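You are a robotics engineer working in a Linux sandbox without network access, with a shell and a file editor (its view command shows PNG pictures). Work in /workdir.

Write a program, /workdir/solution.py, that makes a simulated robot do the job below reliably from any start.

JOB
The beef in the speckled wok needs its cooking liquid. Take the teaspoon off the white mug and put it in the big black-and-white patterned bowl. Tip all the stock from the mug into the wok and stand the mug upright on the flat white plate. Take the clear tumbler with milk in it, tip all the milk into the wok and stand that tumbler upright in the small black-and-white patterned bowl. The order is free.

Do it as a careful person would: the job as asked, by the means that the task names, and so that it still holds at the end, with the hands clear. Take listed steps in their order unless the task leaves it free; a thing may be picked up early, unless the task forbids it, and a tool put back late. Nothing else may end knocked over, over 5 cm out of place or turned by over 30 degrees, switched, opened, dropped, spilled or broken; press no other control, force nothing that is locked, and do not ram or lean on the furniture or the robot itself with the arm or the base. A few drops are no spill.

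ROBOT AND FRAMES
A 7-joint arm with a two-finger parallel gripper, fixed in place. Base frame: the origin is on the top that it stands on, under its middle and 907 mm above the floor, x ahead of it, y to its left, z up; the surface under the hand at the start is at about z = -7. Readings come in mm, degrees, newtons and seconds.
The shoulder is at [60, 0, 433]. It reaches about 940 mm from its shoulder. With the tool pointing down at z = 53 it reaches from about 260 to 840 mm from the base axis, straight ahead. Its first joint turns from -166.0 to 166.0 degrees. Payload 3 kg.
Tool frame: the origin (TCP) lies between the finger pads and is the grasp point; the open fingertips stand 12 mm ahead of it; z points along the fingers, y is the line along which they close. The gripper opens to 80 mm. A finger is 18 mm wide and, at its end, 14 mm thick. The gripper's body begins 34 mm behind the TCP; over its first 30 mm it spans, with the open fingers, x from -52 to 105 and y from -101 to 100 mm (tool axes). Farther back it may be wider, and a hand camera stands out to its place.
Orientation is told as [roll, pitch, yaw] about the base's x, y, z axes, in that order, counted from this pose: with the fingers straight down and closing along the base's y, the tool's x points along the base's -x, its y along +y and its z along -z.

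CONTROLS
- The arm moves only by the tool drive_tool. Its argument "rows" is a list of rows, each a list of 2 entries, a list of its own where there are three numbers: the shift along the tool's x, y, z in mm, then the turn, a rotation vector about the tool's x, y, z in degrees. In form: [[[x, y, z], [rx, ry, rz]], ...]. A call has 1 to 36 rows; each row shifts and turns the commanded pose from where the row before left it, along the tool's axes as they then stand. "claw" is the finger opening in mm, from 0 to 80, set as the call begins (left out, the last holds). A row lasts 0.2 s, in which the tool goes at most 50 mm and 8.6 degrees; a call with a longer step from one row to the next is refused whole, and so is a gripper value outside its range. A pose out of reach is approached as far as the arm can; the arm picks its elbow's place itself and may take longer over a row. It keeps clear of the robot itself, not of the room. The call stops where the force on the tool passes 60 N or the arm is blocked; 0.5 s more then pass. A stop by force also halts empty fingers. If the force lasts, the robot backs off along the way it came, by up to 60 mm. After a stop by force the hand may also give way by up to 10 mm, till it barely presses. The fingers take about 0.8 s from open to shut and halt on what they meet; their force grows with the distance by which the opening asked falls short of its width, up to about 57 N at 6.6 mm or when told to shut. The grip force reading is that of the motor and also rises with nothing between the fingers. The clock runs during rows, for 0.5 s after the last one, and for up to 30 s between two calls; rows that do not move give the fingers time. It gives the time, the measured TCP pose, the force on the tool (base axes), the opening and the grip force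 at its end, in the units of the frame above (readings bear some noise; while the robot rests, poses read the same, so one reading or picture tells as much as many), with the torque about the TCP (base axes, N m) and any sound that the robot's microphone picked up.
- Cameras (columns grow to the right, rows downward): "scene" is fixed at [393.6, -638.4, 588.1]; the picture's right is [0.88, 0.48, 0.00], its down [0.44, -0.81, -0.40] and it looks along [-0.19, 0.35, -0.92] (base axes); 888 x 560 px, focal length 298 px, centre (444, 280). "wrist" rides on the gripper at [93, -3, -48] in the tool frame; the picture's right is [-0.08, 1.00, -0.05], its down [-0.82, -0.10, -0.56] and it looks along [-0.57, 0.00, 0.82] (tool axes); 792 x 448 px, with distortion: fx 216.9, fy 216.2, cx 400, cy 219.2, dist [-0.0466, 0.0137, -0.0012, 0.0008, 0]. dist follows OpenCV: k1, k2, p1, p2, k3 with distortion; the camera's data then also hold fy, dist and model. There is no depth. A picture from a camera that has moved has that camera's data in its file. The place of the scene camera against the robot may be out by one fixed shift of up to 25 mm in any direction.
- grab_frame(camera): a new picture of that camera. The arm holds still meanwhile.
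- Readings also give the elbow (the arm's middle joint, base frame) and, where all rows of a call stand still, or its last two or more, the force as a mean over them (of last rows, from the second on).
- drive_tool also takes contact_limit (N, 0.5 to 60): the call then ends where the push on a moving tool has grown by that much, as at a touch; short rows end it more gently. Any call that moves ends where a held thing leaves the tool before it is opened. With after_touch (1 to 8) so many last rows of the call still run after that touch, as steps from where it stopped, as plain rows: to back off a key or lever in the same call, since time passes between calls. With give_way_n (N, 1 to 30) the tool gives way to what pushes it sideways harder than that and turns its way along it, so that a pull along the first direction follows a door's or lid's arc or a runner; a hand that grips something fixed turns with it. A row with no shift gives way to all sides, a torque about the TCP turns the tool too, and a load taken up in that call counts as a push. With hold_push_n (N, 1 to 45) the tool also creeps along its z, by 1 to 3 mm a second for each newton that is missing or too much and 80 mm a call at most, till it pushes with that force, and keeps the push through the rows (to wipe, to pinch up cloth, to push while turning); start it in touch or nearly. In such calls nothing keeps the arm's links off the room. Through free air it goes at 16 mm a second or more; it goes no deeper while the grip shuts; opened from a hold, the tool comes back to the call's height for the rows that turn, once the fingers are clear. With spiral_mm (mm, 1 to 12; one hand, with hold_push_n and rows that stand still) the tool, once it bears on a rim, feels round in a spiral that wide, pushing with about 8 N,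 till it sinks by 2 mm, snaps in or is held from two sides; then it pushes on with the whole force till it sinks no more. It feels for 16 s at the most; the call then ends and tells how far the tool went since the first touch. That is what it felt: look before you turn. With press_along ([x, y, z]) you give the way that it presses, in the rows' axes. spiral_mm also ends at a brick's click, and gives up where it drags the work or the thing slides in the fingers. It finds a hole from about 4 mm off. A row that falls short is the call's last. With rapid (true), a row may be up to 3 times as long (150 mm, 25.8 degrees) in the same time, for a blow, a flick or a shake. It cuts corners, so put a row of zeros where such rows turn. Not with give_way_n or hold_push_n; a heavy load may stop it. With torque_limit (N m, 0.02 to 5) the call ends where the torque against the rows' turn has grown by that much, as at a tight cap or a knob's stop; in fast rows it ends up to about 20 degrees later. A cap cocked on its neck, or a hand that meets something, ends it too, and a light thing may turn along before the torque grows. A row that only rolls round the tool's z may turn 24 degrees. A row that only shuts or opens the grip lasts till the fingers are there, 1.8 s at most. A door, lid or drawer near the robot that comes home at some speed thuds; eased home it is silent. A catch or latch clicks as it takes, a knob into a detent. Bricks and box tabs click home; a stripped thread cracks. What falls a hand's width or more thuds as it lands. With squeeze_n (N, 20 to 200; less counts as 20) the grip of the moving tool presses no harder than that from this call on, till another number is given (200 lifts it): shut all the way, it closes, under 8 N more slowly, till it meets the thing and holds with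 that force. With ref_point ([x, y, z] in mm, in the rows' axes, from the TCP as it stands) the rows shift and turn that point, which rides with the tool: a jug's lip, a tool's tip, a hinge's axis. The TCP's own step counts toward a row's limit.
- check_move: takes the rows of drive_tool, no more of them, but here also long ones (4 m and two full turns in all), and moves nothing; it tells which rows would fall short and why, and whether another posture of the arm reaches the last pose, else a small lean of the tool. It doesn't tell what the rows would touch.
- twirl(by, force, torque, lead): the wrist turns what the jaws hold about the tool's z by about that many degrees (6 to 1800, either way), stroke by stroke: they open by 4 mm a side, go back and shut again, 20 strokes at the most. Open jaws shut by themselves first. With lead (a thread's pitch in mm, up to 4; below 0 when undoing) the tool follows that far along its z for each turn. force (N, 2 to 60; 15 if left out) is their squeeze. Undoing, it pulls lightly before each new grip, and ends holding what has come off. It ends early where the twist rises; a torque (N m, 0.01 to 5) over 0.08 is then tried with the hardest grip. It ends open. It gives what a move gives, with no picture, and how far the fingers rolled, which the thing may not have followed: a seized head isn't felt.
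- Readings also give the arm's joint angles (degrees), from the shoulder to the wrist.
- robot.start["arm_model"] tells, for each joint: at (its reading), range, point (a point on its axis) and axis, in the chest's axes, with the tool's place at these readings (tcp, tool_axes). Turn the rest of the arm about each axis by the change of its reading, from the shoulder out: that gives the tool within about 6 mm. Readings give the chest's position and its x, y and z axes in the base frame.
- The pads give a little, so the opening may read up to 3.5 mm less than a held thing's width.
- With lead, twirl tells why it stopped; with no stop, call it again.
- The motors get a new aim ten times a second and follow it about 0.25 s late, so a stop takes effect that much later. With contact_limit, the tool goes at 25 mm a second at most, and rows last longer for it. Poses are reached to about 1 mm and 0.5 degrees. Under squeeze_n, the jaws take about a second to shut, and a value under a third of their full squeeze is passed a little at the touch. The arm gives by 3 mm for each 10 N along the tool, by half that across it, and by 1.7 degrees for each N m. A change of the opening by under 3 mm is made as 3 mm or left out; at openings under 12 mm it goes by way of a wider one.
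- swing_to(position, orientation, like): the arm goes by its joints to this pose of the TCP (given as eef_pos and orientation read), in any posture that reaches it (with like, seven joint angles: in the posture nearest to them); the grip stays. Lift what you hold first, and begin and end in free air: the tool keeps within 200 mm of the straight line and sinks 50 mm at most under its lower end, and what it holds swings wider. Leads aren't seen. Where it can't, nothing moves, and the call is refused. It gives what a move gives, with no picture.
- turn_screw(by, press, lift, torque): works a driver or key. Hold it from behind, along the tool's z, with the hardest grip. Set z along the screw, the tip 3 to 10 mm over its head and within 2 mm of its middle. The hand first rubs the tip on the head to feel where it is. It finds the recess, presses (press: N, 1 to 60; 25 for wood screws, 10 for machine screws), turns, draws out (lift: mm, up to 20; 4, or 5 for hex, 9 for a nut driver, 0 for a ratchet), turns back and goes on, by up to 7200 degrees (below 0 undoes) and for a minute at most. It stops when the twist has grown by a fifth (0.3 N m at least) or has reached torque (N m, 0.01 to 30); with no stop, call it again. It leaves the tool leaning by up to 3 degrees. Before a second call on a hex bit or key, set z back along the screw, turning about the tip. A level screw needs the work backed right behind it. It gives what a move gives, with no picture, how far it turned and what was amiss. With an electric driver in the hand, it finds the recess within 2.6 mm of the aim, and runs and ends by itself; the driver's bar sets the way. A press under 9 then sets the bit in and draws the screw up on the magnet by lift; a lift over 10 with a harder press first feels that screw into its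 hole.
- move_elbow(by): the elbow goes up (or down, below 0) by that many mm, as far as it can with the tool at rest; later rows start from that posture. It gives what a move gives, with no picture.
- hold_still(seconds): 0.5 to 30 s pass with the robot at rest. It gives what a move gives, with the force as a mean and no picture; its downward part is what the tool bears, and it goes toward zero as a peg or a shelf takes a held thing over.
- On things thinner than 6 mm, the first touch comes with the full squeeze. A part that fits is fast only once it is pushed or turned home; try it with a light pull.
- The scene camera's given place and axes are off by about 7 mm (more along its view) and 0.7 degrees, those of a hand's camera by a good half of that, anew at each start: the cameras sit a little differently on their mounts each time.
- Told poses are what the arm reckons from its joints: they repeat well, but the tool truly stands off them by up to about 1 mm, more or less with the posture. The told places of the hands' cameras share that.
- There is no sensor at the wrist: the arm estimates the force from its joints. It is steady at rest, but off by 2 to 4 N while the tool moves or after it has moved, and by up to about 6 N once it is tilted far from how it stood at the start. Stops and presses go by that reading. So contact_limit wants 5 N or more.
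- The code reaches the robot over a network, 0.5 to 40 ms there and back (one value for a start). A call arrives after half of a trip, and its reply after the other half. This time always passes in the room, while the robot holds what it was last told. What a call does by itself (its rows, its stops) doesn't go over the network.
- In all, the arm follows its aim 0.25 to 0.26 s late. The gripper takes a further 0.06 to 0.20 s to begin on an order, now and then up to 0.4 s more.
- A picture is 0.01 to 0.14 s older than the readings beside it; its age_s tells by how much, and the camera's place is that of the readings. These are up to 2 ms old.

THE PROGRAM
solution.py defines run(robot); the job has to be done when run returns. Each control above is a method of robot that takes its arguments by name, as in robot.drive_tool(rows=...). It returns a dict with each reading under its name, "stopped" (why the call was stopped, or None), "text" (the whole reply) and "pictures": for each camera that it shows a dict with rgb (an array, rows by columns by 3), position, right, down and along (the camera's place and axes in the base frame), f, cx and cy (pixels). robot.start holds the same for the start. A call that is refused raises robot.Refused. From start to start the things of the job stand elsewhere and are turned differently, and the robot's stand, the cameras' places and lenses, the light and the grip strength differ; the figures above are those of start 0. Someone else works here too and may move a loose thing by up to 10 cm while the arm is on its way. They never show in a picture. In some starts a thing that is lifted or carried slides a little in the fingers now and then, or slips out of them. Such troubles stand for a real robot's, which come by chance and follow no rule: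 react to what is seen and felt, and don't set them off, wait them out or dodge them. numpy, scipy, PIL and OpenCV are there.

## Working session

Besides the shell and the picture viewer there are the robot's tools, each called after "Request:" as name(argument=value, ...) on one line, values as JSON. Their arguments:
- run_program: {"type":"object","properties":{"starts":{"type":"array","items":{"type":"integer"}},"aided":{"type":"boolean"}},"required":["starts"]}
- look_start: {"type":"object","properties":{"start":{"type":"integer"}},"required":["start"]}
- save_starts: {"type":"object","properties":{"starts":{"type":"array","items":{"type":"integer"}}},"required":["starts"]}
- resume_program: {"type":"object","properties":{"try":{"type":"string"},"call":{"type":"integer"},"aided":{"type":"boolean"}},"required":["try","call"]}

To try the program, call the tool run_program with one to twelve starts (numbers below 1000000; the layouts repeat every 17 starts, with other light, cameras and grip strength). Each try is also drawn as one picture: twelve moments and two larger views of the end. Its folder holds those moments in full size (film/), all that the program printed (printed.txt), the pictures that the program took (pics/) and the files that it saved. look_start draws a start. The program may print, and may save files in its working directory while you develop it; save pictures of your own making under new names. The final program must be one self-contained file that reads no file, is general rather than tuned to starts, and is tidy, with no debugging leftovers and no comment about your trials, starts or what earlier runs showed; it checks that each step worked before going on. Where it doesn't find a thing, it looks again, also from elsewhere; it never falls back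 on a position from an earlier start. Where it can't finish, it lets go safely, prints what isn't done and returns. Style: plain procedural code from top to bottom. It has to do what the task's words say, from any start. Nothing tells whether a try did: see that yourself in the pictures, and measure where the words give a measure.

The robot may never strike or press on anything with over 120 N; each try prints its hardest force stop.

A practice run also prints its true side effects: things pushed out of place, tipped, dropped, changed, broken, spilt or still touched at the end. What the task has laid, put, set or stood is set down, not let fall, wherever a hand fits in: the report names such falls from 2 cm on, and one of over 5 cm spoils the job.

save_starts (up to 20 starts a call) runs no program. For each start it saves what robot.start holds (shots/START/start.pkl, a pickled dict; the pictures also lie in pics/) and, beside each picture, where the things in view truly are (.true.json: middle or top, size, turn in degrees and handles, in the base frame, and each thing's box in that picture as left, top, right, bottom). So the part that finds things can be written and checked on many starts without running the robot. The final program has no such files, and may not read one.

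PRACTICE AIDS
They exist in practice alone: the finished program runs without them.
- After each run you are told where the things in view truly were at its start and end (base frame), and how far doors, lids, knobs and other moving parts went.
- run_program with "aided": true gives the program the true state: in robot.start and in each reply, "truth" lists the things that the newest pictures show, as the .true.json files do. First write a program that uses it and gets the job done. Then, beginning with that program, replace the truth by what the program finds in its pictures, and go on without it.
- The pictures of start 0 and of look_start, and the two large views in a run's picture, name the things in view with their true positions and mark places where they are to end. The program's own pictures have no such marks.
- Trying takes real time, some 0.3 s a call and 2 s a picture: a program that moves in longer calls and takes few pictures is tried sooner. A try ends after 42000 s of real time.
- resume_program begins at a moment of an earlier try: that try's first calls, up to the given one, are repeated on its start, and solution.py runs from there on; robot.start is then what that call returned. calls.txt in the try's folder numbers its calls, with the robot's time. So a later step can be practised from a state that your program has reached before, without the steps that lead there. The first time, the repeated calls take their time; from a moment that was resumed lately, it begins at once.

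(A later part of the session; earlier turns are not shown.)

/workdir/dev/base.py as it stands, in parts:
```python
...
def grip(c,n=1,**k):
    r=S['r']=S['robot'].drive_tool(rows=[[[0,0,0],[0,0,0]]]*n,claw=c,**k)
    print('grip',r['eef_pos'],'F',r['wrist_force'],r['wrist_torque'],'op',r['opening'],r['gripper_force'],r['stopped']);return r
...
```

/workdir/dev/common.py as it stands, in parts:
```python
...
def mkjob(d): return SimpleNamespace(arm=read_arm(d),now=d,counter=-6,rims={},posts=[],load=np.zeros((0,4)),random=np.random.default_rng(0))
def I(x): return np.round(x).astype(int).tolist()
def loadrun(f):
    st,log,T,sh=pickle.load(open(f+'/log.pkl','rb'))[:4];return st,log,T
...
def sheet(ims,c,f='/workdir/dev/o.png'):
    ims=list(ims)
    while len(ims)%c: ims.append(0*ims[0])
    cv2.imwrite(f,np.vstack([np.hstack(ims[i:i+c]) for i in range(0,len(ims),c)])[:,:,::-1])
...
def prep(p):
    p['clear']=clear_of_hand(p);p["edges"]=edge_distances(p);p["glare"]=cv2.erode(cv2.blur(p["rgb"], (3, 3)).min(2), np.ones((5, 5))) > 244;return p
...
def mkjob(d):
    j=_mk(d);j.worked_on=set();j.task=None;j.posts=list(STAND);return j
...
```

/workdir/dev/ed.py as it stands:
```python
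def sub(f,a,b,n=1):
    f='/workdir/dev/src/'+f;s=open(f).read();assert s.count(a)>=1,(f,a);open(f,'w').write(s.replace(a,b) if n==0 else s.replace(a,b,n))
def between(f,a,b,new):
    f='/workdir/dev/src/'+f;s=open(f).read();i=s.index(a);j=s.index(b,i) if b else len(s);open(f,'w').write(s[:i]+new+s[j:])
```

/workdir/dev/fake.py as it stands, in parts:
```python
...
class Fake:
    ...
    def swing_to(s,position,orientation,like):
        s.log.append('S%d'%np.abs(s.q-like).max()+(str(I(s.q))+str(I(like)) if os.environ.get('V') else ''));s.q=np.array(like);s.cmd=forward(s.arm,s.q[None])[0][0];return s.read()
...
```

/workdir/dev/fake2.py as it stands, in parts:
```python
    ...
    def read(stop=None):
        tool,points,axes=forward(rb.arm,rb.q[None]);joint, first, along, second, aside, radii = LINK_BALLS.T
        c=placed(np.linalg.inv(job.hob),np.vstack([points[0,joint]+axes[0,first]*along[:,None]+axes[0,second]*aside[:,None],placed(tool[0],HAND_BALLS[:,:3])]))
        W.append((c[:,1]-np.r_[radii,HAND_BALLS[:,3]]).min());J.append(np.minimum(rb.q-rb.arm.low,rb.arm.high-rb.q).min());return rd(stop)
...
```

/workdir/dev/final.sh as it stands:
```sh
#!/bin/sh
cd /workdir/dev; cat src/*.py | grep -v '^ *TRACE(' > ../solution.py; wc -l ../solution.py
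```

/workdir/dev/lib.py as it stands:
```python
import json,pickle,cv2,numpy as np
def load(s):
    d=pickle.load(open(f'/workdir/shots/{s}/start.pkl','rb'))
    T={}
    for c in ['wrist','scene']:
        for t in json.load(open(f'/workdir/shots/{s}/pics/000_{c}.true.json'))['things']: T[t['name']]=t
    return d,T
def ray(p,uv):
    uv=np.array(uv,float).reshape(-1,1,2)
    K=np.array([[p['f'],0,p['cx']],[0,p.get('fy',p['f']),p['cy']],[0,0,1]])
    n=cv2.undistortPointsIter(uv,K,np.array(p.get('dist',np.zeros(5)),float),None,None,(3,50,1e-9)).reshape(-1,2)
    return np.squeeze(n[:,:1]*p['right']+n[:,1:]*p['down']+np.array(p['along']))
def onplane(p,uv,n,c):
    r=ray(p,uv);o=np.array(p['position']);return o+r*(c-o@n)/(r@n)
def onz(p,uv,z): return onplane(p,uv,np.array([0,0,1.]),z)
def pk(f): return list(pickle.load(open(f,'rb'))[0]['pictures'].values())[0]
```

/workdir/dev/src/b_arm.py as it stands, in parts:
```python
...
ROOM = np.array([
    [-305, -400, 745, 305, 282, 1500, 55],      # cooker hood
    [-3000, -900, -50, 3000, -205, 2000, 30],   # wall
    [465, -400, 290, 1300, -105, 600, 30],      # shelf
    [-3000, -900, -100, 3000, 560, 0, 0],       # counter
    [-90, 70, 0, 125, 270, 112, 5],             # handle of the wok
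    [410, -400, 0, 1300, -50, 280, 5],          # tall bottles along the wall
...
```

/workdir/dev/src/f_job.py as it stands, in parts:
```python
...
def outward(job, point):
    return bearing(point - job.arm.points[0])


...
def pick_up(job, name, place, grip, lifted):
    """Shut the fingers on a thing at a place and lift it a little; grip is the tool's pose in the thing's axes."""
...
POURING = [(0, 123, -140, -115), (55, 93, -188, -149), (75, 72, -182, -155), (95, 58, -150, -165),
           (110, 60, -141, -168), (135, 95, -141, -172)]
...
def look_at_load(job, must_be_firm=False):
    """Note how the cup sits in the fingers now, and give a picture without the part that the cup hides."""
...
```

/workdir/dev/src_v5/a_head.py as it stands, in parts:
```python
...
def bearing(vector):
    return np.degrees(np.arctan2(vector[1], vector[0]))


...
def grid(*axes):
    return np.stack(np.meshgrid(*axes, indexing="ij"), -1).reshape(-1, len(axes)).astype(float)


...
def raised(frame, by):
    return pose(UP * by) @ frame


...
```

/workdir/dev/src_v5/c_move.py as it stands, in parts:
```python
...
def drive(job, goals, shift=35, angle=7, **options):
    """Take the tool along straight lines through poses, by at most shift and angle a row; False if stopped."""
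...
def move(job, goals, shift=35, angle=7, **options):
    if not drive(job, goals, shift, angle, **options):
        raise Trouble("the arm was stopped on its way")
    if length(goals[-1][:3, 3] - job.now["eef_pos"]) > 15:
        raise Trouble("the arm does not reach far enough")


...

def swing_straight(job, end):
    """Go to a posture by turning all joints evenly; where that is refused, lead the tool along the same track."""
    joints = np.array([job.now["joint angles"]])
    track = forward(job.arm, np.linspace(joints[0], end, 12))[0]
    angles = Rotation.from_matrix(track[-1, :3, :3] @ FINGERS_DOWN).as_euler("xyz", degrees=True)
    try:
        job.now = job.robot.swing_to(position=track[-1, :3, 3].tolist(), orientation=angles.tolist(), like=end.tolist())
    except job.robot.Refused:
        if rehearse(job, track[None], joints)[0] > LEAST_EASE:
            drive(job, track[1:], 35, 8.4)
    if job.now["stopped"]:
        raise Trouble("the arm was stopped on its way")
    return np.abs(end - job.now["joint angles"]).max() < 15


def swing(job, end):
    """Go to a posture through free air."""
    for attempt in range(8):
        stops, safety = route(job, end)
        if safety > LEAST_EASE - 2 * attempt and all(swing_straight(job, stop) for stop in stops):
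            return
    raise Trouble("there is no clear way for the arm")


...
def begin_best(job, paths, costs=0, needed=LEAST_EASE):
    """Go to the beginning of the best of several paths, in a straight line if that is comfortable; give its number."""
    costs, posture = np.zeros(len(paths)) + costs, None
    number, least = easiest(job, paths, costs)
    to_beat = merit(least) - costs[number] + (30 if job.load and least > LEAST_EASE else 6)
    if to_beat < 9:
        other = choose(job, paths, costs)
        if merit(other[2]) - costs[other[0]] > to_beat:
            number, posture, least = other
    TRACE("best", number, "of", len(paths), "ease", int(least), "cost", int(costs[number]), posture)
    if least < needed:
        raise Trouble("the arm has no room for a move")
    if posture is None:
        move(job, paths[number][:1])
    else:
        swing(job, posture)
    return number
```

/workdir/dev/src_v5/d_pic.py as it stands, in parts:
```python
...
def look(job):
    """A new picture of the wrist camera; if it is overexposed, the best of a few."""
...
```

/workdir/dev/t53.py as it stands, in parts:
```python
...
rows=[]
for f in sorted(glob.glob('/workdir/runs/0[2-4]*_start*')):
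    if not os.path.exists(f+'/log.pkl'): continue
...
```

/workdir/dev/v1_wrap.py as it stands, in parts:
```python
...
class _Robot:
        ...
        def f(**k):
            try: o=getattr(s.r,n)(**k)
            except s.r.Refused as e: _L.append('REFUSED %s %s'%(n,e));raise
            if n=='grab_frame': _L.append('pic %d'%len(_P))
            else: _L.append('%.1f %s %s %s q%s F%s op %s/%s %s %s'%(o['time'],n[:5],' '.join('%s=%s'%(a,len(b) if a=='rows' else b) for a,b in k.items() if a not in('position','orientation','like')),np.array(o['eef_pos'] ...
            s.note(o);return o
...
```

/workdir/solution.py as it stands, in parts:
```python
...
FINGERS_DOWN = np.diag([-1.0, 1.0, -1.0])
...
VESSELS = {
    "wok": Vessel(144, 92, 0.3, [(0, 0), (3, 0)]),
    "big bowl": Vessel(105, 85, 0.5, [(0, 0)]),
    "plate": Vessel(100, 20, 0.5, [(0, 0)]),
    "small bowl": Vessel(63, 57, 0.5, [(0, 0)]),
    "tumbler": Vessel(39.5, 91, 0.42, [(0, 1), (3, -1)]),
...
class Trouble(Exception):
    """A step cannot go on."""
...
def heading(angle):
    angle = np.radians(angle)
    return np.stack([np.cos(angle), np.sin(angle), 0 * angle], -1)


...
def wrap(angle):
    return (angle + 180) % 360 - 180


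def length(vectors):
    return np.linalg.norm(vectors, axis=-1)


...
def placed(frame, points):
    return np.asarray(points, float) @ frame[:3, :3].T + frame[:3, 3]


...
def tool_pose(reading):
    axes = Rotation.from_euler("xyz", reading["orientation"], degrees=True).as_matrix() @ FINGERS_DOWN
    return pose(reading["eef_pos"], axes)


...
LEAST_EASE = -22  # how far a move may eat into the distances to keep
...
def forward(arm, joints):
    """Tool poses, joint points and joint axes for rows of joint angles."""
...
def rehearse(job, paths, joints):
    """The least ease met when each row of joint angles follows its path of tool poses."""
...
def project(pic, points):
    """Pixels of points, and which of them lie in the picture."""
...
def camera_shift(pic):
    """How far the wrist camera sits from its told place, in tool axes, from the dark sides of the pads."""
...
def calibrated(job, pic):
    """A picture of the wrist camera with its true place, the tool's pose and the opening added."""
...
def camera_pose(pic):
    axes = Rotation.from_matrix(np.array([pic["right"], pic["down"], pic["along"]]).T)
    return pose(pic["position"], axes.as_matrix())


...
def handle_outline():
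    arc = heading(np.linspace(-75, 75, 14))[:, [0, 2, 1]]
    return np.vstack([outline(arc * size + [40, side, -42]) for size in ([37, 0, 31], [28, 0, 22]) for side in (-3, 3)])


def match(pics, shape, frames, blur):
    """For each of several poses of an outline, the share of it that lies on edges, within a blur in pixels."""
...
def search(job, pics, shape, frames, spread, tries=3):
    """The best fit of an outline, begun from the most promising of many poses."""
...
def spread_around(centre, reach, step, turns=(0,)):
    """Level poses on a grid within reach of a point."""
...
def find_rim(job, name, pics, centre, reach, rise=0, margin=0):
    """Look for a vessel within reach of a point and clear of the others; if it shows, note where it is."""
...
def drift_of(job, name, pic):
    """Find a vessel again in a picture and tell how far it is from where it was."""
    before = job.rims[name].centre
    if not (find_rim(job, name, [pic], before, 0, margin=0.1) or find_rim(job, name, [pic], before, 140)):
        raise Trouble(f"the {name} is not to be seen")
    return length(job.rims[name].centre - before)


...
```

```bash
cd /workdir/dev; python - <<'E'
from ed import *
between('c_move.py','def swing_straight','def swing(job','''def swing_straight(job, end):
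    """Go towards a posture by turning all joints evenly; True if the arm gets near it.

    Where the swing is refused, swing part of the way, or else lead the tool along the same track bit by bit.
    """
    way = np.linspace(job.now["joint angles"], end, 13)
    track = forward(job.arm, way)[0]
    angles = Rotation.from_matrix(track[:, :3, :3] @ FINGERS_DOWN).as_euler("xyz", degrees=True)
    for step in (12, 10, 6):
        with suppress(job.robot.Refused):
            job.now = job.robot.swing_to(position=track[step, :3, 3].tolist(), orientation=angles[step].tolist(),
                                         like=way[step].tolist())
            if job.now["stopped"]:
                raise Trouble(job.now["stopped"])
            break
    else:
        if rehearse(job, track[None], way[:1])[0] > LEAST_EASE:
            for place in track[1:]:
                move(job, [place], 35, 8.4)
    return np.abs(end - job.now["joint angles"]).max() < 15


''')
sub('c_move.py','''        raise Trouble("the arm was stopped on its way")
    if length(goals''','''        raise Trouble(job.now["stopped"])
    if length(goals''')
sub('c_move.py','''    if posture is None:
        move(job, paths[number][:1])
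    else:
        swing(job, posture)
''','''    if posture is not None:
        swing(job, posture)
    move(job, paths[number][:1])
''')
E
cp final_v2.py ../solution.py
cat > t57.py <<'E'
import common
from common import *
st,log,T=loadrun('/workdir/runs/042_start116');job=mkjob(st);job.load=None;job.settled=set()
job.camera=np.linalg.inv(tool_pose(st))@camera_pose(st['pictures']['wrist']);job.camera_shift=np.zeros(3)
job.camera_shift=camera_shift(calibrated(job,st['pictures']['wrist']))
F=sorted(glob.glob('/workdir/runs/041_start116/pics/*_wrist.png'))[1:]
def P(i,op):
    j=json.load(open(F[i][:-3]+'json'));p=dict(st['pictures']['wrist']);p.update({k:np.array(v) if isinstance(v,list) else v for k,v in j.items() if k in p});p['rgb']=cv2.imread(F[i])[:,:,::-1].copy()
    job.now=dict(st,opening=op);return calibrated(job,p)
job.hob=np.load('/workdir/runs/042_start116/hob.npy');pics=[P(i,20) for i in(41,42,43)]
for name,kind in VESSELS.items(): find_rim(job,name,pics,placed(job.hob,[370,220,kind.height]),480,rise=6)
print('true mug',np.array([711,-460,88])-19*heading(-149));job.worked_on={'mug'};ims=[]
job.rims['mug'].centre[2]=(job.rims['mug'].centre[2]+88)/2
for i in(44,46,47,48):
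    p=P(i,32);print(drift_of(job,'mug',p));im=p['rgb'].copy()
    for x in project(p,job.rims['mug'].centre+job.rims['mug'].radius*heading(np.arange(0,360,10)))[0]: cv2.circle(im,tuple(I(x)),1,(255,0,0),-1)
    ims.append(cv2.resize(im[130:330,250:500],None,fx=1.6,fy=1.6))
sheet(ims,4)
E
python t57.py
```

```text
rim wok 480 [ 417. -522.   93.] 0.982 0.59
rim big bowl 480 [ 944. -101.   75.] 0.996 0.77
rim plate 480 [ 816. -318.   10.] 0.996 0.66
rim small bowl 480 [549. -50.  52.] 0.984 0.77
rim tumbler 480 [548. -51.  98.] 0.999 0.79
rim mug 480 [ 699. -414.   92.] 0.990 0.52
true mug [ 727. -450.   88.]
rim mug 0 [ 700. -414.   90.] 0.976 0.51
1.772788962705668
rim mug 0 [ 701. -414.   90.] 0.986 0.52
0.8636120036482852
rim mug 0 [ 702. -415.   90.] 0.984 0.54
1.3656549126549022
rim mug 0 [ 702. -415.   90.] 0.991 0.52
0.512864761977551
```

View /workdir/dev/o.png

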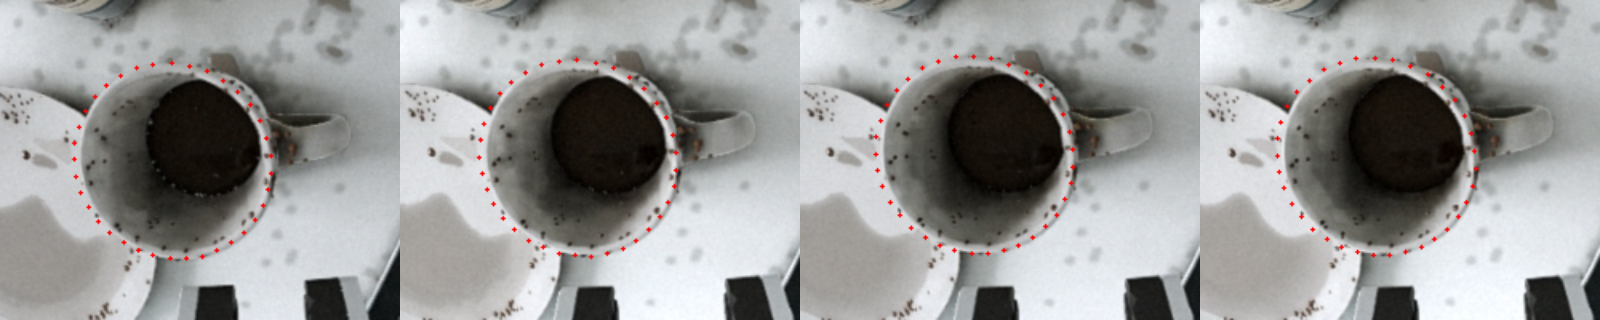

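```bash
cd /workdir/dev; cmp ../solution.py final_v2.py && echo same; cat >> t57.py <<'E'
turns=np.arange(0,360,4)
def hd(ps):
    s=match(ps,handle_outline(),spread_around(job.rims['mug'].centre,0,1,turns),1.5);b=s.argmax()
    return int(wrap(turns[b])),round(s[b],2),round(s[np.abs(wrap(turns-turns[b]))>40].max(),2)
print('survey',hd(pics),'close',hd([P(44,20)]),'all',hd(pics+[P(44,20)]))
E
python t57.py | tail -1
cat > t58.py <<'E'
import common,re
from common import *
from multiprocessing import Pool
common.TRACE=lambda *a:None
turns=np.arange(0,360,4)
def one(f):
    st,log,T=loadrun(f);tr=open(f+'/trace.txt').read()
    m=re.search(r'pic (\d+)\n(?:[^\n]*(?:glare|TRUE)[^\n]*\n)*(?: *rim mug[^\n]*\n)+[^\n]*claw=32',tr)
    if not m or 'mug' not in log[2]['truth']: return
    out=[f[14:]]
    for ps in (log[:3],[log[int(m[1])]]):
        t=ps[-1]['truth']['mug'];c=np.array([*t['centre'][:2],t['foot_top_z'][1]])-19*heading(t['yaw'])
        job=mkjob(st);ps=[prep(p) for p in ps]
        if not find_rim(job,'mug',ps,c,0): return
        s=match(ps,handle_outline(),spread_around(job.rims['mug'].centre,0,1,turns),1.5);b=s.argmax()
        out+=[int(wrap(turns[b]-t['yaw'])),round(float(s[b]),2),round(float(s[np.abs(wrap(turns-turns[b]))>40].max()),2)]
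    return out
F=[os.path.dirname(f) for f in sorted(glob.glob('/workdir/runs/0[2-4]*/log.pkl'))]
R=[r for r in Pool(2).map(one,F) if r];print(len(R))
for k,n in((1,'survey'),(4,'close')):
    print(n,'errors',sorted(abs(r[k]) for r in R)[-8:],'scores',sorted(r[k+1] for r in R)[:6],'margins',sorted(round(r[k+1]-r[k+2],2) for r in R)[:8])
E
OMP_NUM_THREADS=1 timeout 570 python t58.py
```

```text
same
survey (-4, np.float64(0.35), np.float64(0.25)) close (-156, np.float64(0.23), np.float64(0.2)) all (-4, np.float64(0.29), np.float64(0.26))
52
survey errors [6, 6, 7, 7, 7, 7, 175, 179] scores [0.32, 0.33, 0.33, 0.33, 0.34, 0.35] margins [0.0, 0.02, 0.02, 0.04, 0.07, 0.07, 0.08, 0.1]
close errors [113, 114, 121, 134, 142, 172, 173, 174] scores [0.01, 0.01, 0.03, 0.03, 0.03, 0.03] margins [0.0, 0.0, 0.0, 0.0, 0.01, 0.01, 0.01, 0.01]
```

```bash
cd /workdir/dev; python - <<'E'
from ed import *
between('f_job.py','        if drive(job, [cup @ grip], contact_limit=8) and find_rim','        move(job, [raised(cup @ grip, 45)','''        reached = drive(job, [cup @ grip], contact_limit=8)
        if find_rim(job, name, [look(job)], cup[:3, 3], 0) and length(job.rims[name].centre - cup[:3, 3]) < 5:
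            if reached:
                pick_up(job, name, cup, grip, raised(cup @ grip, 25))
                look_at_load(job, must_be_firm=True)
                return
            if name == "mug":
                job.handle = direction + bearing(grip[:3, 3])  # a finger has met it
''')
E
cat > t59.py <<'E'
from fake2 import *
import re,fake2
F=[os.path.dirname(f) for f in sorted(glob.glob('/workdir/runs/0*/truehob.npy'))]
F=list({int(re.search(r'start(\d+)',f)[1])%17:f for f in F[-70:]}.values())
_t=take_cup
def tc(job,n):
    job.handle=outward(job,job.rims['mug'].centre)+80;_t(job,n)
fake2.take_cup=tc
with Pool(2) as p:
    for r in p.map(trial,F):
        if r: print(r.split(' e')[0],r.split('||',1)[1])
E
OMP_NUM_THREADS=1 timeout 570 python t59.py
```

```text
025_start45 wall -179 j 7  e3 |R e25 e5[10,0] e0[30,0] e-4[30,0] e-2[30,0] | e6 || 1s
027_start63 wall -196 j 13  e5 |R e25 e6[20,0] e-14[30,0] e-21[30,0] e-17[30,0] | e19 || 1s
042_start116 wall -188 j 14  e-4 |R e25 e7[20,0] e-7[30,0] e-13[30,0] e-12[30,0] | e19 || 1s
033_start1069 wall -181 j 14  e6 |R e25 e8[20,0] e-12[30,0] e-23[30,0] !!the arm has no room over the wok 1s
026_start52 wall -185 j 13  e6 |R e25 e5[20,0] e-15[30,0] e-28[30,0] !!the arm has no room over the wok 1s
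027_start54 wall -195 j 13  e-14 |R e21 e2[10,0] e-8[30,0] e-20[30,0] e-16[30,0] | e19 || 1s
020_start39 wall -191 j 5  e-17 |R e20 e1[10,0] e-9[30,0] e-16[30,0] e-12[30,0] | e5 || 1s
040_start1060 wall -175 j 8  e-2 |R e25 e1 e1[30,0] e0[30,0] e-3[20,0] | e8 || 1s
026_start58 wall -174 j 11  e0 |R e4 e9 e4[20,0] e3[20,0] e4[20,0] | e14 || 1s
033_start59 wall -182 j 12  e2 |R e18 e5 e-4[20,0] e-7[30,0] e-7[20,0] | e20 || 1s
042_start112 wall -188 j 10  e-1 |R e23 e0[10,0] e-4[30,0] e-13[30,0] e-14[20,0] | e19 || 1s
042_start118 wall -171 j 14  e-13 |R e23 e3[30,0] e-27[30,0] !!the arm has no room over the wok 1s
026_start53 wall -173 j 14  e2 |R e6 e4 e0[20,0] e4[30,0] e0[20,0] | e19 || 1s
034_start1016 wall -195 j 15  e-8 |R e22 e2[20,0] e-19[30,0] e-20[30,0] e-20[30,0] | e19 || 1s
```

```bash
cd /workdir/dev; cat > t60.py <<'E'
from fake2 import *
import re,fake2
rel=[]
for s in sorted(map(int,os.listdir('/workdir/shots'))):
    T=load(s)[1]
    if 'mug' in T: rel.append(int(wrap(T['mug']['yaw']-bearing(np.array(T['mug']['centre'])-[60,0,0]))))
print('handle from outward',len(rel),np.percentile(np.array(rel)%360,[0,5,50,95,100])-360)
F=[os.path.dirname(f) for f in sorted(glob.glob('/workdir/runs/0*/truehob.npy'))]
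F=list({int(re.search(r'start(\d+)',f)[1])%17:f for f in F[-70:]}.values())
_t=take_cup
def tc(job,n):
    job.handle=outward(job,job.rims['mug'].centre)+80;_t(job,n)
fake2.take_cup=tc
base=np.array(POURING)
for m in [(-115,-155,-165,-175,-178,-182),(-115,-160,-170,-180,-185,-190),(-115,-165,-178,-188,-194,-200),(-125,-175,-188,-198,-204,-210)]:
    t=base.copy();t[:,3]=m;os.environ['POUR']=str(t.tolist())
    with Pool(2) as p: R=[r for r in p.map(trial,F) if r]
    E=[[int(x) for x in re.findall(r' e(-?\d+)',r)] for r in R]
    print(m,'wall',min(int(r.split()[2]) for r in R),'j',sorted(int(r.split()[4]) for r in R)[:5],'min ease',np.min([e[7:] for e in E if len(e)==14],0),'trouble',sum('!!' in r for r in R),'swings',sum(r.count(' S') for r in R),'shift30',sum('[30' in r for r in R),'rises',sum(len(re.findall(r',[1-9]',r)) for r in R),flush=True)
E
OMP_NUM_THREADS=1 timeout 570 python t60.py
```

```text
handle from outward 180 [-170. -170. -154. -129. -129.]
(-115, -155, -165, -175, -178, -182) wall -176 j [5, 7, 8, 10, 11] min ease [-17   4   0 -13   0 -13   5] trouble 0 swings 0 shift30 9 rises 0
(-115, -160, -170, -180, -185, -190) wall -176 j [5, 8, 8, 10, 11] min ease [-17   4   0  -6   6  -7   5] trouble 0 swings 0 shift30 5 rises 0
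(-115, -165, -178, -188, -194, -200) wall -176 j [4, 5, 6, 8, 8] min ease [-17   3  -1 -12  -5 -14   6] trouble 0 swings 0 shift30 4 rises 0
(-125, -175, -188, -198, -204, -210) wall -176 j [0, 1, 1, 2, 4] min ease [-17   3   0  -7 -14 -10   6] trouble 3 swings 0 shift30 3 rises 1
```

```bash
cd /workdir/dev; python - <<'E'
from ed import *
between('f_job.py','POURING = [','EMPTYING_TILT','''POURING = [(0, 123, -140, -115), (55, 93, -188, -160), (75, 72, -182, -170), (95, 58, -150, -180),
           (110, 60, -141, -185), (135, 95, -141, -190)]
''')
E
./build.sh wrap.py; diff -r src_v5 src
```

```text
1244 ../solution.py
diff -r src_v5/b_arm.py src/b_arm.py
23c23
<     [-3000, -900, -50, 3000, -245, 2000, 30],   # wall
---
>     [-3000, -900, -50, 3000, -205, 2000, 30],   # wall
diff -r src_v5/c_move.py src/c_move.py
22c22
<         raise Trouble("the arm was stopped on its way")
---
>         raise Trouble(job.now["stopped"])
47,57c47,64
<     """Go to a posture by turning all joints evenly; where that is refused, lead the tool along the same track."""
<     joints = np.array([job.now["joint angles"]])
<     track = forward(job.arm, np.linspace(joints[0], end, 12))[0]
<     angles = Rotation.from_matrix(track[-1, :3, :3] @ FINGERS_DOWN).as_euler("xyz", degrees=True)
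<     try:
<         job.now = job.robot.swing_to(position=track[-1, :3, 3].tolist(), orientation=angles.tolist(), like=end.tolist())
<     except job.robot.Refused:
<         if rehearse(job, track[None], joints)[0] > LEAST_EASE:
<             drive(job, track[1:], 35, 8.4)
<     if job.now["stopped"]:
<         raise Trouble("the arm was stopped on its way")
---
>     """Go towards a posture by turning all joints evenly; True if the arm gets near it.
> 
>     Where the swing is refused, swing part of the way, or else lead the tool along the same track bit by bit.
>     """
>     way = np.linspace(job.now["joint angles"], end, 13)
>     track = forward(job.arm, way)[0]
>     angles = Rotation.from_matrix(track[:, :3, :3] @ FINGERS_DOWN).as_euler("xyz", degrees=True)
>     for step in (12, 10, 6):
>         with suppress(job.robot.Refused):
>             job.now = job.robot.swing_to(position=track[step, :3, 3].tolist(), orientation=angles[step].tolist(),
>                                          like=way[step].tolist())
>             if job.now["stopped"]:
>                 raise Trouble(job.now["stopped"])
>             break
>     else:
>         if rehearse(job, track[None], way[:1])[0] > LEAST_EASE:
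>             for place in track[1:]:
>                 move(job, [place], 35, 8.4)
114,116c121
<     if posture is None:
<         move(job, paths[number][:1])
<     else:
---
>     if posture is not None:
117a123
>     move(job, paths[number][:1])
diff -r src_v5/f_job.py src/f_job.py
241,242c241,242
< POURING = [(0, 123, -145, -115), (55, 93, -193, -149), (75, 72, -182, -155), (95, 58, -150, -165),
<            (110, 60, -142, -168), (135, 95, -143, -172)]
---
> POURING = [(0, 123, -140, -115), (55, 93, -188, -160), (75, 72, -182, -170), (95, 58, -150, -180),
>            (110, 60, -141, -185), (135, 95, -141, -190)]
283,284c283,285
<         if drive(job, [cup @ grip], contact_limit=8) and find_rim(job, name, [look(job)], cup[:3, 3], 0):
<             if length(job.rims[name].centre - cup[:3, 3]) < 5:
---
>         reached = drive(job, [cup @ grip], contact_limit=8)
>         if find_rim(job, name, [look(job)], cup[:3, 3], 0) and length(job.rims[name].centre - cup[:3, 3]) < 5:
>             if reached:
287a289,290
>             if name == "mug":
>                 job.handle = direction + bearing(grip[:3, 3])  # a finger has met it
322,326c325,329
<     """Take the cup through poses over the wok, as much higher as the hand needs."""
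<     rises = np.arange(0, 91, 15)
<     paths = [raised(stages, rise) @ job.load.grip for rise in rises]
<     number, least = easiest(job, paths, 1.2 * rises)
<     TRACE("best", number, "of", len(paths), "ease", int(least), "cost", rises[number], None)
---
>     """Take the cup through poses over the wok, as much higher and farther from the wall as the arm needs."""
>     offsets = grid([0], range(0, 31, 10), range(0, 91, 15))
>     paths = [pose(job.hob[:3, :3] @ offset) @ stages @ job.load.grip for offset in offsets]
>     number, least = easiest(job, paths, offsets @ [0, 1.1, 1.2])
>     TRACE("best", number, "of", len(paths), "ease", int(least), "cost", offsets[number][1:], None)
```

Request:
run_program(starts=[112,118,1016,1051,41], aided=true)

```text
start 112: the program ran to its end; ended at 156 s after 95 calls; force stops 0; side effects: none; picture: runs/048_start112/film.png
truly, at the start (base frame, mm): teaspoon middle [767.0, 213.0, 94.0], turned -148.0 degrees; serving bowl middle [676.0, 638.0, 35.0], turned -149.0 degrees; mug middle [752.0, 203.0, 40.0], turned -148.0 degrees; speckled wok middle [590.0, 5.0, 51.0], turned 176.0 degrees; side plate middle [764.0, 428.0, 3.0], turned -135.0 degrees; tumbler middle [633.0, 308.0, 39.0], turned -148.0 degrees; cereal bowl middle [510.0, 525.0, 22.0], turned -72.0 degrees; minus key middle [395.0, 26.0, -2.0], slid to -0.0 (shut 0.0, open 2.0); plus key middle [358.0, -6.0, -2.0], slid to -0.0 (shut 0.0, open 2.0); left zone key middle [467.0, 89.0, -2.0], slid to -0.0 (shut 0.0, open 2.0); beef chunk middle [587.0, -20.0, 19.0], turned -136.0 degrees; garlic slice middle [602.0, -7.0, 25.0], turned -73.0 degrees; beef chunk middle [596.0, -39.0, 20.0], turned -101.0 degrees; shallot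 slice middle [615.0, -34.0, 25.0], turned -75.0 degrees; beef chunk middle [603.0, 24.0, 16.0], turned -122.0 degrees; beef chunk middle [614.0, 50.0, 16.0], turned -126.0 degrees
truly, at the end (base frame, mm): teaspoon middle [671.0, 621.0, 20.0], turned -109.0 degrees; serving bowl middle [676.0, 638.0, 35.0], turned -149.0 degrees; mug middle [754.0, 413.0, 46.0], turned -124.0 degrees; speckled wok middle [590.0, 5.0, 51.0], turned 176.0 degrees; side plate middle [764.0, 428.0, 3.0], turned -135.0 degrees; tumbler middle [510.0, 528.0, 51.0], turned -98.0 degrees; cereal bowl middle [510.0, 528.0, 22.0], turned -72.0 degrees; left zone key middle [467.0, 89.0, -2.0], slid to -0.0 (shut 0.0, open 2.0); top hob unit pan drawer middle [402.0, 220.0, -129.0], slid to 0.0 (shut 0.0, open 475.0); minus key middle [395.0, 26.0, -2.0], slid to -0.0 (shut 0.0, open 2.0)
truly, parts that move: minus key slides from 0 (shut) to 2 (open) mm: -0 at the start, -0 to -0 on the way, -0 at the end; plus key slides from 0 (shut) to 2 (open) mm: -0 at the start, -0 to -0 on the way, -0 at the end; left zone key slides from 0 (shut) to 2 (open) mm: -0 at the start, -0 to -0 on the way, -0 at the end; right zone key slides from 0 (shut) to 2 (open) mm: -0 at the start, -0 to -0 on the way, -0 at the end; top hob unit pan drawer slides from 0 (shut) to 475 (open) mm: 0 at the start, 0 to 0 on the way, 0 at the end; top left unit drawer slides from 0 (shut) to 475 (open) mm: 0 at the start, 0 to 0 on the way, 0 at the end; second left unit drawer slides from 0 (shut) to 475 (open) mm: 0 at the start, 0 to 0 on the way, 0 at the end

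start 118: the program ran to its end; ended at 162 s after 114 calls; force stops 0; side effects: none; picture: runs/048_start118/film.png
truly, at the start (base frame, mm): teaspoon middle [312.0, -777.0, 98.0], turned 133.0 degrees; serving bowl middle [713.0, -593.0, 40.0], turned 136.0 degrees; mug middle [300.0, -763.0, 45.0], turned 133.0 degrees; speckled wok middle [72.0, -573.0, 55.0], turned 74.0 degrees; side plate middle [502.0, -722.0, 7.0], turned 156.0 degrees; tumbler middle [401.0, -600.0, 43.0], turned 144.0 degrees; cereal bowl middle [448.0, -348.0, 26.0], turned -34.0 degrees; beef chunk middle [-37.0, -614.0, 30.0], turned -133.0 degrees; beef chunk middle [-20.0, -609.0, 20.0], turned 94.0 degrees; garlic slice middle [-28.0, -631.0, 29.0], turned 66.0 degrees; shallot slice middle [29.0, -589.0, 30.0], turned -177.0 degrees; beef chunk middle [27.0, -570.0, 24.0], turned 157.0 degrees; beef chunk middle [-3.0, -599.0, 22.0], turned -155.0 degrees; garlic slice middle [18.0, -609.0, 30.0], turned 60.0 degrees; garlic slice middle [0.0, -629.0, 30.0], turned -164.0 degrees; beef chunk middle [48.0, -565.0, 24.0], turned 122.0 degrees
truly, at the end (base frame, mm): teaspoon middle [697.0, -584.0, 25.0], turned 156.0 degrees; serving bowl middle [713.0, -593.0, 40.0], turned 136.0 degrees; mug middle [487.0, -714.0, 51.0], turned 149.0 degrees; speckled wok middle [72.0, -573.0, 55.0], turned 74.0 degrees; side plate middle [502.0, -722.0, 7.0], turned 156.0 degrees; tumbler middle [448.0, -348.0, 56.0], turned 116.0 degrees; cereal bowl middle [448.0, -348.0, 26.0], turned -34.0 degrees; left zone key middle [141.0, -462.0, 2.0], slid to -0.0 (shut 0.0, open 2.0); top hob unit pan drawer middle [261.0, -379.0, -125.0], slid to 0.0 (shut 0.0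, open 475.0); minus key middle [69.0, -400.0, 2.0], slid to -0.0 (shut 0.0, open 2.0)
truly, parts that move: left zone key slides from 0 (shut) to 2 (open) mm: -0 at the start, -0 to -0 on the way, -0 at the end; top hob unit pan drawer slides from 0 (shut) to 475 (open) mm: 0 at the start, 0 to 0 on the way, 0 at the end; minus key slides from 0 (shut) to 2 (open) mm: -0 at the start, -0 to -0 on the way, -0 at the end; top left unit drawer slides from 0 (shut) to 475 (open) mm: 0 at the start, 0 to 0 on the way, 0 at the end; second left unit drawer slides from 0 (shut) to 475 (open) mm: 0 at the start, 0 to 0 on the way, 0 at the end; plus key slides from 0 (shut) to 2 (open) mm: -0 at the start, -0 to -0 on the way, -0 at the end; right zone key slides from 0 (shut) to 2 (open) mm: -0 at the start, -0 to -0 on the way, -0 at the end

start 1016: the program ran to its end; ended at 162 s after 96 calls; force stops 0; side effects: none; picture: runs/048_start1016/film.png
truly, at the start (base frame, mm): teaspoon middle [262.0, -794.0, 101.0], turned 153.0 degrees; serving bowl middle [686.0, -640.0, 42.0], turned 133.0 degrees; mug middle [246.0, -785.0, 47.0], turned 153.0 degrees; speckled wok middle [33.0, -575.0, 58.0], turned 78.0 degrees; side plate middle [449.0, -758.0, 10.0], turned 140.0 degrees; tumbler middle [345.0, -631.0, 46.0], turned 144.0 degrees; cereal bowl middle [458.0, -434.0, 29.0], turned 119.0 degrees
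truly, at the end (base frame, mm): teaspoon middle [680.0, -622.0, 27.0], turned 114.0 degrees; serving bowl middle [686.0, -640.0, 42.0], turned 133.0 degrees; mug middle [431.0, -758.0, 53.0], turned -175.0 degrees; speckled wok middle [33.0, -575.0, 58.0], turned 78.0 degrees; side plate middle [449.0, -758.0, 10.0], turned 140.0 degrees; tumbler middle [459.0, -434.0, 58.0], turned 111.0 degrees; cereal bowl middle [459.0, -434.0, 29.0], turned 119.0 degrees; left zone key middle [108.0, -470.0, 5.0], slid to -0.0 (shut 0.0, open 2.0); top hob unit pan drawer middle [234.0, -397.0, -122.0], slid to 0.0 (shut 0.0, open 475.0); minus key middle [41.0, -403.0, 5.0], slid to -0.0 (shut 0.0, open 2.0)
truly, parts that move: left zone key slides from 0 (shut) to 2 (open) mm: -0 at the start, -0 to -0 on the way, -0 at the end; top hob unit pan drawer slides from 0 (shut) to 475 (open) mm: 0 at the start, 0 to 0 on the way, 0 at the end; minus key slides from 0 (shut) to 2 (open) mm: -0 at the start, -0 to -0 on the way, -0 at the end; top left unit drawer slides from 0 (shut) to 475 (open) mm: 0 at the start, 0 to 0 on the way, 0 at the end; plus key slides from 0 (shut) to 2 (open) mm: -0 at the start, -0 to -0 on the way, -0 at the end

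start 1051: the program ran to its end; ended at 162 s after 97 calls; force stops 0; side effects: none; picture: runs/048_start1051/film.png
truly, at the start (base frame, mm): teaspoon middle [646.0, -455.0, 94.0], turned -168.0 degrees; serving bowl middle [944.0, -101.0, 36.0], turned 155.0 degrees; mug middle [628.0, -459.0, 41.0], turned -168.0 degrees; speckled wok middle [366.0, -447.0, 51.0], turned 122.0 degrees; side plate middle [815.0, -318.0, 3.0], turned 166.0 degrees; tumbler middle [615.0, -310.0, 39.0], turned 179.0 degrees; cereal bowl middle [550.0, -50.0, 22.0], turned -82.0 degrees
truly, at the end (base frame, mm): teaspoon middle [927.0, -95.0, 21.0], turned 157.0 degrees; serving bowl middle [944.0, -101.0, 36.0], turned 155.0 degrees; mug middle [800.0, -328.0, 47.0], turned -147.0 degrees; speckled wok middle [366.0, -447.0, 51.0], turned 122.0 degrees; side plate middle [815.0, -318.0, 3.0], turned 166.0 degrees; tumbler middle [551.0, -50.0, 52.0], turned 153.0 degrees; cereal bowl middle [551.0, -50.0, 22.0], turned -82.0 degrees; left zone key middle [347.0, -303.0, -2.0], slid to -0.0 (shut 0.0, open 2.0); top hob unit pan drawer middle [401.0, -167.0, -129.0], slid to 0.0 (shut 0.0, open 475.0); minus key middle [253.0, -292.0, -2.0], slid to -0.0 (shut 0.0, open 2.0)
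truly, parts that move: top hob unit pan drawer slides from 0 (shut) to 475 (open) mm: 0 at the start, 0 to 0 on the way, 0 at the end; left zone key slides from 0 (shut) to 2 (open) mm: -0 at the start, -0 to -0 on the way, -0 at the end; top left unit drawer slides from 0 (shut) to 475 (open) mm: 0 at the start, 0 to 0 on the way, 0 at the end; second left unit drawer slides from 0 (shut) to 475 (open) mm: 0 at the start, 0 to 0 on the way, 0 at the end; minus key slides from 0 (shut) to 2 (open) mm: -0 at the start, -0 to -0 on the way, -0 at the end

start 41: the program ran to its end; ended at 164 s after 100 calls; force stops 0; side effects: none; picture: runs/048_start41/film.png
truly, at the start (base frame, mm): teaspoon middle [753.0, -411.0, 92.0], turned -174.0 degrees; serving bowl middle [946.0, -61.0, 34.0], turned -125.0 degrees; mug middle [735.0, -413.0, 39.0], turned -174.0 degrees; speckled wok middle [458.0, -419.0, 49.0], turned 131.0 degrees; side plate middle [864.0, -282.0, 1.0], turned 166.0 degrees; tumbler middle [694.0, -250.0, 37.0], turned 160.0 degrees; cereal bowl middle [697.0, -5.0, 20.0], turned 76.0 degrees; plus key middle [273.0, -273.0, -4.0], slid to -0.0 (shut 0.0, open 2.0); right zone key middle [178.0, -264.0, -4.0], slid to -0.0 (shut 0.0, open 2.0); minus key middle [322.0, -278.0, -4.0], slid to -0.0 (shut 0.0, open 2.0)
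truly, at the end (base frame, mm): teaspoon middle [929.0, -52.0, 19.0], turned 157.0 degrees; serving bowl middle [946.0, -61.0, 34.0], turned -125.0 degrees; mug middle [855.0, -300.0, 45.0], turned -121.0 degrees; speckled wok middle [458.0, -419.0, 49.0], turned 131.0 degrees; side plate middle [864.0, -282.0, 1.0], turned 166.0 degrees; tumbler middle [696.0, -6.0, 50.0], turned -155.0 degrees; cereal bowl middle [696.0, -6.0, 20.0], turned 76.0 degrees; left zone key middle [417.0, -287.0, -4.0], slid to -0.0 (shut 0.0, open 2.0); top hob unit pan drawer middle [468.0, -150.0, -131.0], slid to 0.0 (shut 0.0, open 475.0); beef chunk middle [563.0, -423.0, 16.0], turned 176.0 degrees; minus key middle [322.0, -278.0, -4.0], slid to -0.0 (shut 0.0, open 2.0); shallot slice middle [567.0, -441.0, 24.0], turned -120.0 degrees; beef chunk middle [482.0, -415.0, 15.0], turned -166.0 degrees; beef chunk middle [519.0, -425.0, 16.0], turned -125.0 degrees; beef chunk middle [498.0, -426.0, 16.0], turned -89.0 degrees
truly, parts that move: plus key slides from 0 (shut) to 2 (open) mm: -0 at the start, -0 to -0 on the way, -0 at the end; right zone key slides from 0 (shut) to 2 (open) mm: -0 at the start, -0 to -0 on the way, -0 at the end; minus key slides from 0 (shut) to 2 (open) mm: -0 at the start, -0 to -0 on the way, -0 at the end; hob power key slides from 0 (shut) to 2 (open) mm: -0 at the start, -0 to -0 on the way, -0 at the end; top hob unit pan drawer slides from 0 (shut) to 475 (open) mm: 0 at the start, 0 to 0 on the way, 0 at the end; left zone key slides from 0 (shut) to 2 (open) mm: -0 at the start, -0 to -0 on the way, -0 at the end; top left unit drawer slides from 0 (shut) to 475 (open) mm: 0 at the start, 0 to 0 on the way, 0 at the end
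```

```bash
cd /workdir/dev; ./final.sh; cat ../runs/048_*/printed.txt; for s in 118 1016 1051 41; do echo == $s; grep -A2 REFUSED ../runs/048_start$s/trace.txt | grep -v TRUE | sed 's/  */ /g; s/F\[.*//; s/REFUSED.*/REF/' | cut -c1-110 | tr '\n' '|'; echo; done; sed "s/0\[2-4\]\*_start/048_start/" t53.py > t61.py; python t61.py
cat > t62.py <<'E'
from common import *
ims=[]
for run in('048_start112','048_start118','048_start1051','048_start41'):
    f='/workdir/runs/'+run;st,log,T=loadrun(f);hob=np.load(f+'/truehob.npy');hob[2,3]=T['side plate']['foot_top_z'][0]
    p=st['pictures']['scene'];im=p['rgb'].copy()
    for k,c in((0,(255,0,255)),(2,(255,0,0)),(4,(0,200,0)),(5,(0,0,255))):
        lo,hi=ROOM[k,:3].copy(),ROOM[k,3:6].copy();lo[1]=max(lo[1],-208);hi[0]=min(hi[0],1100)
        C=grid(*zip(lo,hi))
        for a in C:
            for b in C:
                if (a!=b).sum()==1:
                    uv,ok=project(p,placed(hob,np.linspace(a,b,60)))
                    for x in uv[ok]: im[int(x[1]):int(x[1])+2,int(x[0])]=c
    ims.append(cv2.resize(im,(888,560)))
sheet(ims,2)
E
python t62.py
```

```text
1204 ../solution.py
== 118
REF|8.0 swing [ 433.1 -194.6 287.4] q[ 38 -65 -102 160 -51 16 -75] |REF|10.1 swing [427.6 172. 309.9] q[ 85 -66 -102 165 -50 8 -75] |11.8 swing [288.9 259.5 233.3] q[110 -33 -85 167 -48 22 -76] |
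== 1016

== 1051

== 41
REF|45.1 swing [ 827.2 -257.5 200. ] q[-10 55 -11 79 28 22 -13] |REF|49.0 swing [880.1 -78.8 161.5] q[ 0 62 -9 74 -28 13 -101] |
-182 048_start41 88.3 13 [-30, -128, 260] [-34, 68, -36, 98, 147, 130, -182] [1, 3, -3]
-174 048_start112 131.2 13 [-37, -119, 259] [21, 64, -39, 114, 148, 137, -186] [-2, 4, -5]
-173 048_start1016 137.3 13 [-69, -118, 267] [-81, 68, -36, 96, 143, 132, -179] [5, 3, -8]
-173 048_start1051 85.3 13 [-51, -118, 263] [-37, 68, -41, 106, 144, 140, -183] [0, -3, 2]
-173 048_start118 137.1 13 [-84, -118, 265] [-77, 68, -37, 98, 142, 135, -180] [1, -4, -6]
```

View /workdir/dev/o.png

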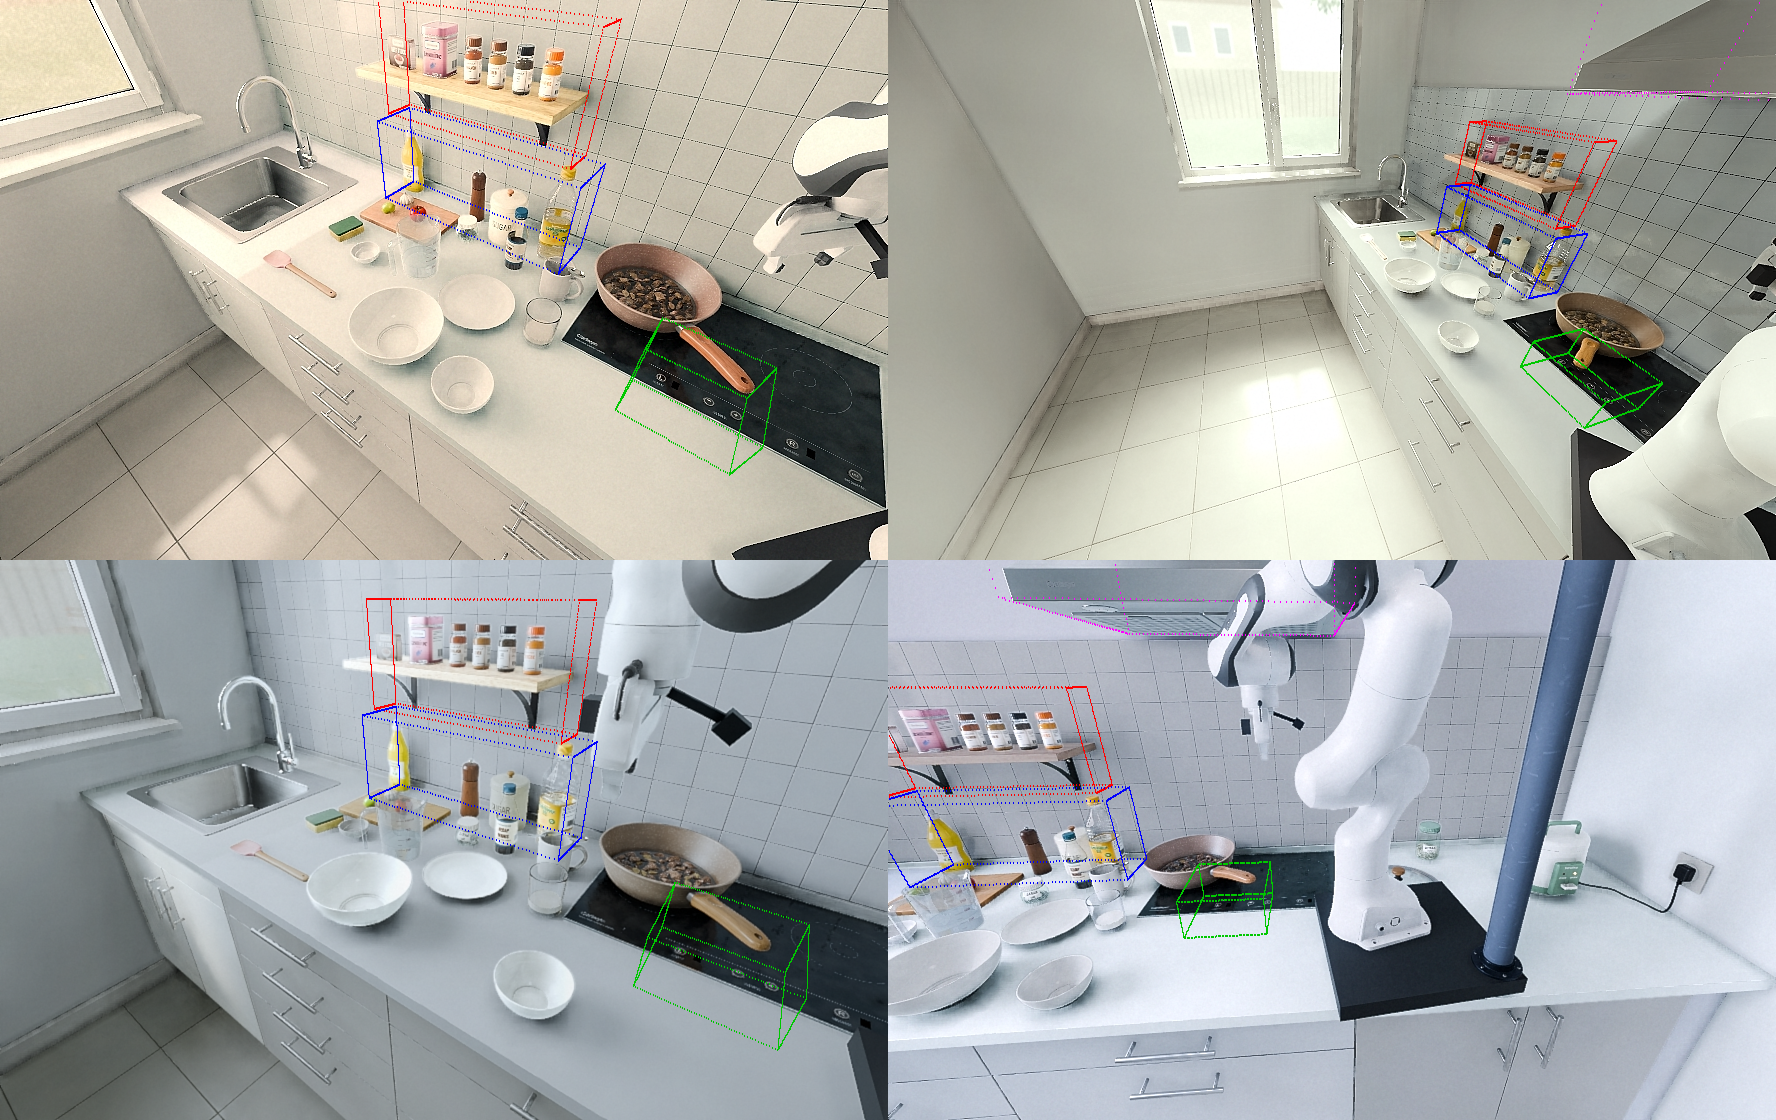

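```bash
cd /workdir/dev; python - <<'E'
from ed import *
sub('b_arm.py','[465, -400, 290, 1300, -105, 600, 30],      # shelf','[465, -400, 290, 1300, -55, 600, 30],       # shelf')
sub('b_arm.py','[-90, 70, 0, 125, 270, 112, 5], ','[-90, 45, 0, 125, 270, 112, 5], ')
E
OMP_NUM_THREADS=1 timeout 570 python fake2.py 70 > a.txt; grep -c . a.txt; grep -c '!!' a.txt; grep -o ' e-[0-9]*' a.txt | sort | uniq -c | tr '\n' ' '; grep -c ' S' a.txt; grep -c ',[1-9]' a.txt
cat > x5.py <<'E'
_survey=survey
def survey(job):
    _survey(job);job.handle=outward(job,job.rims['mug'].centre)+80
E
./build.sh wrap.py x5.py
```

```text
50
0
     10  e-1      19  e-2       6  e-3       3  e-4 7
0
1247 ../solution.py
```

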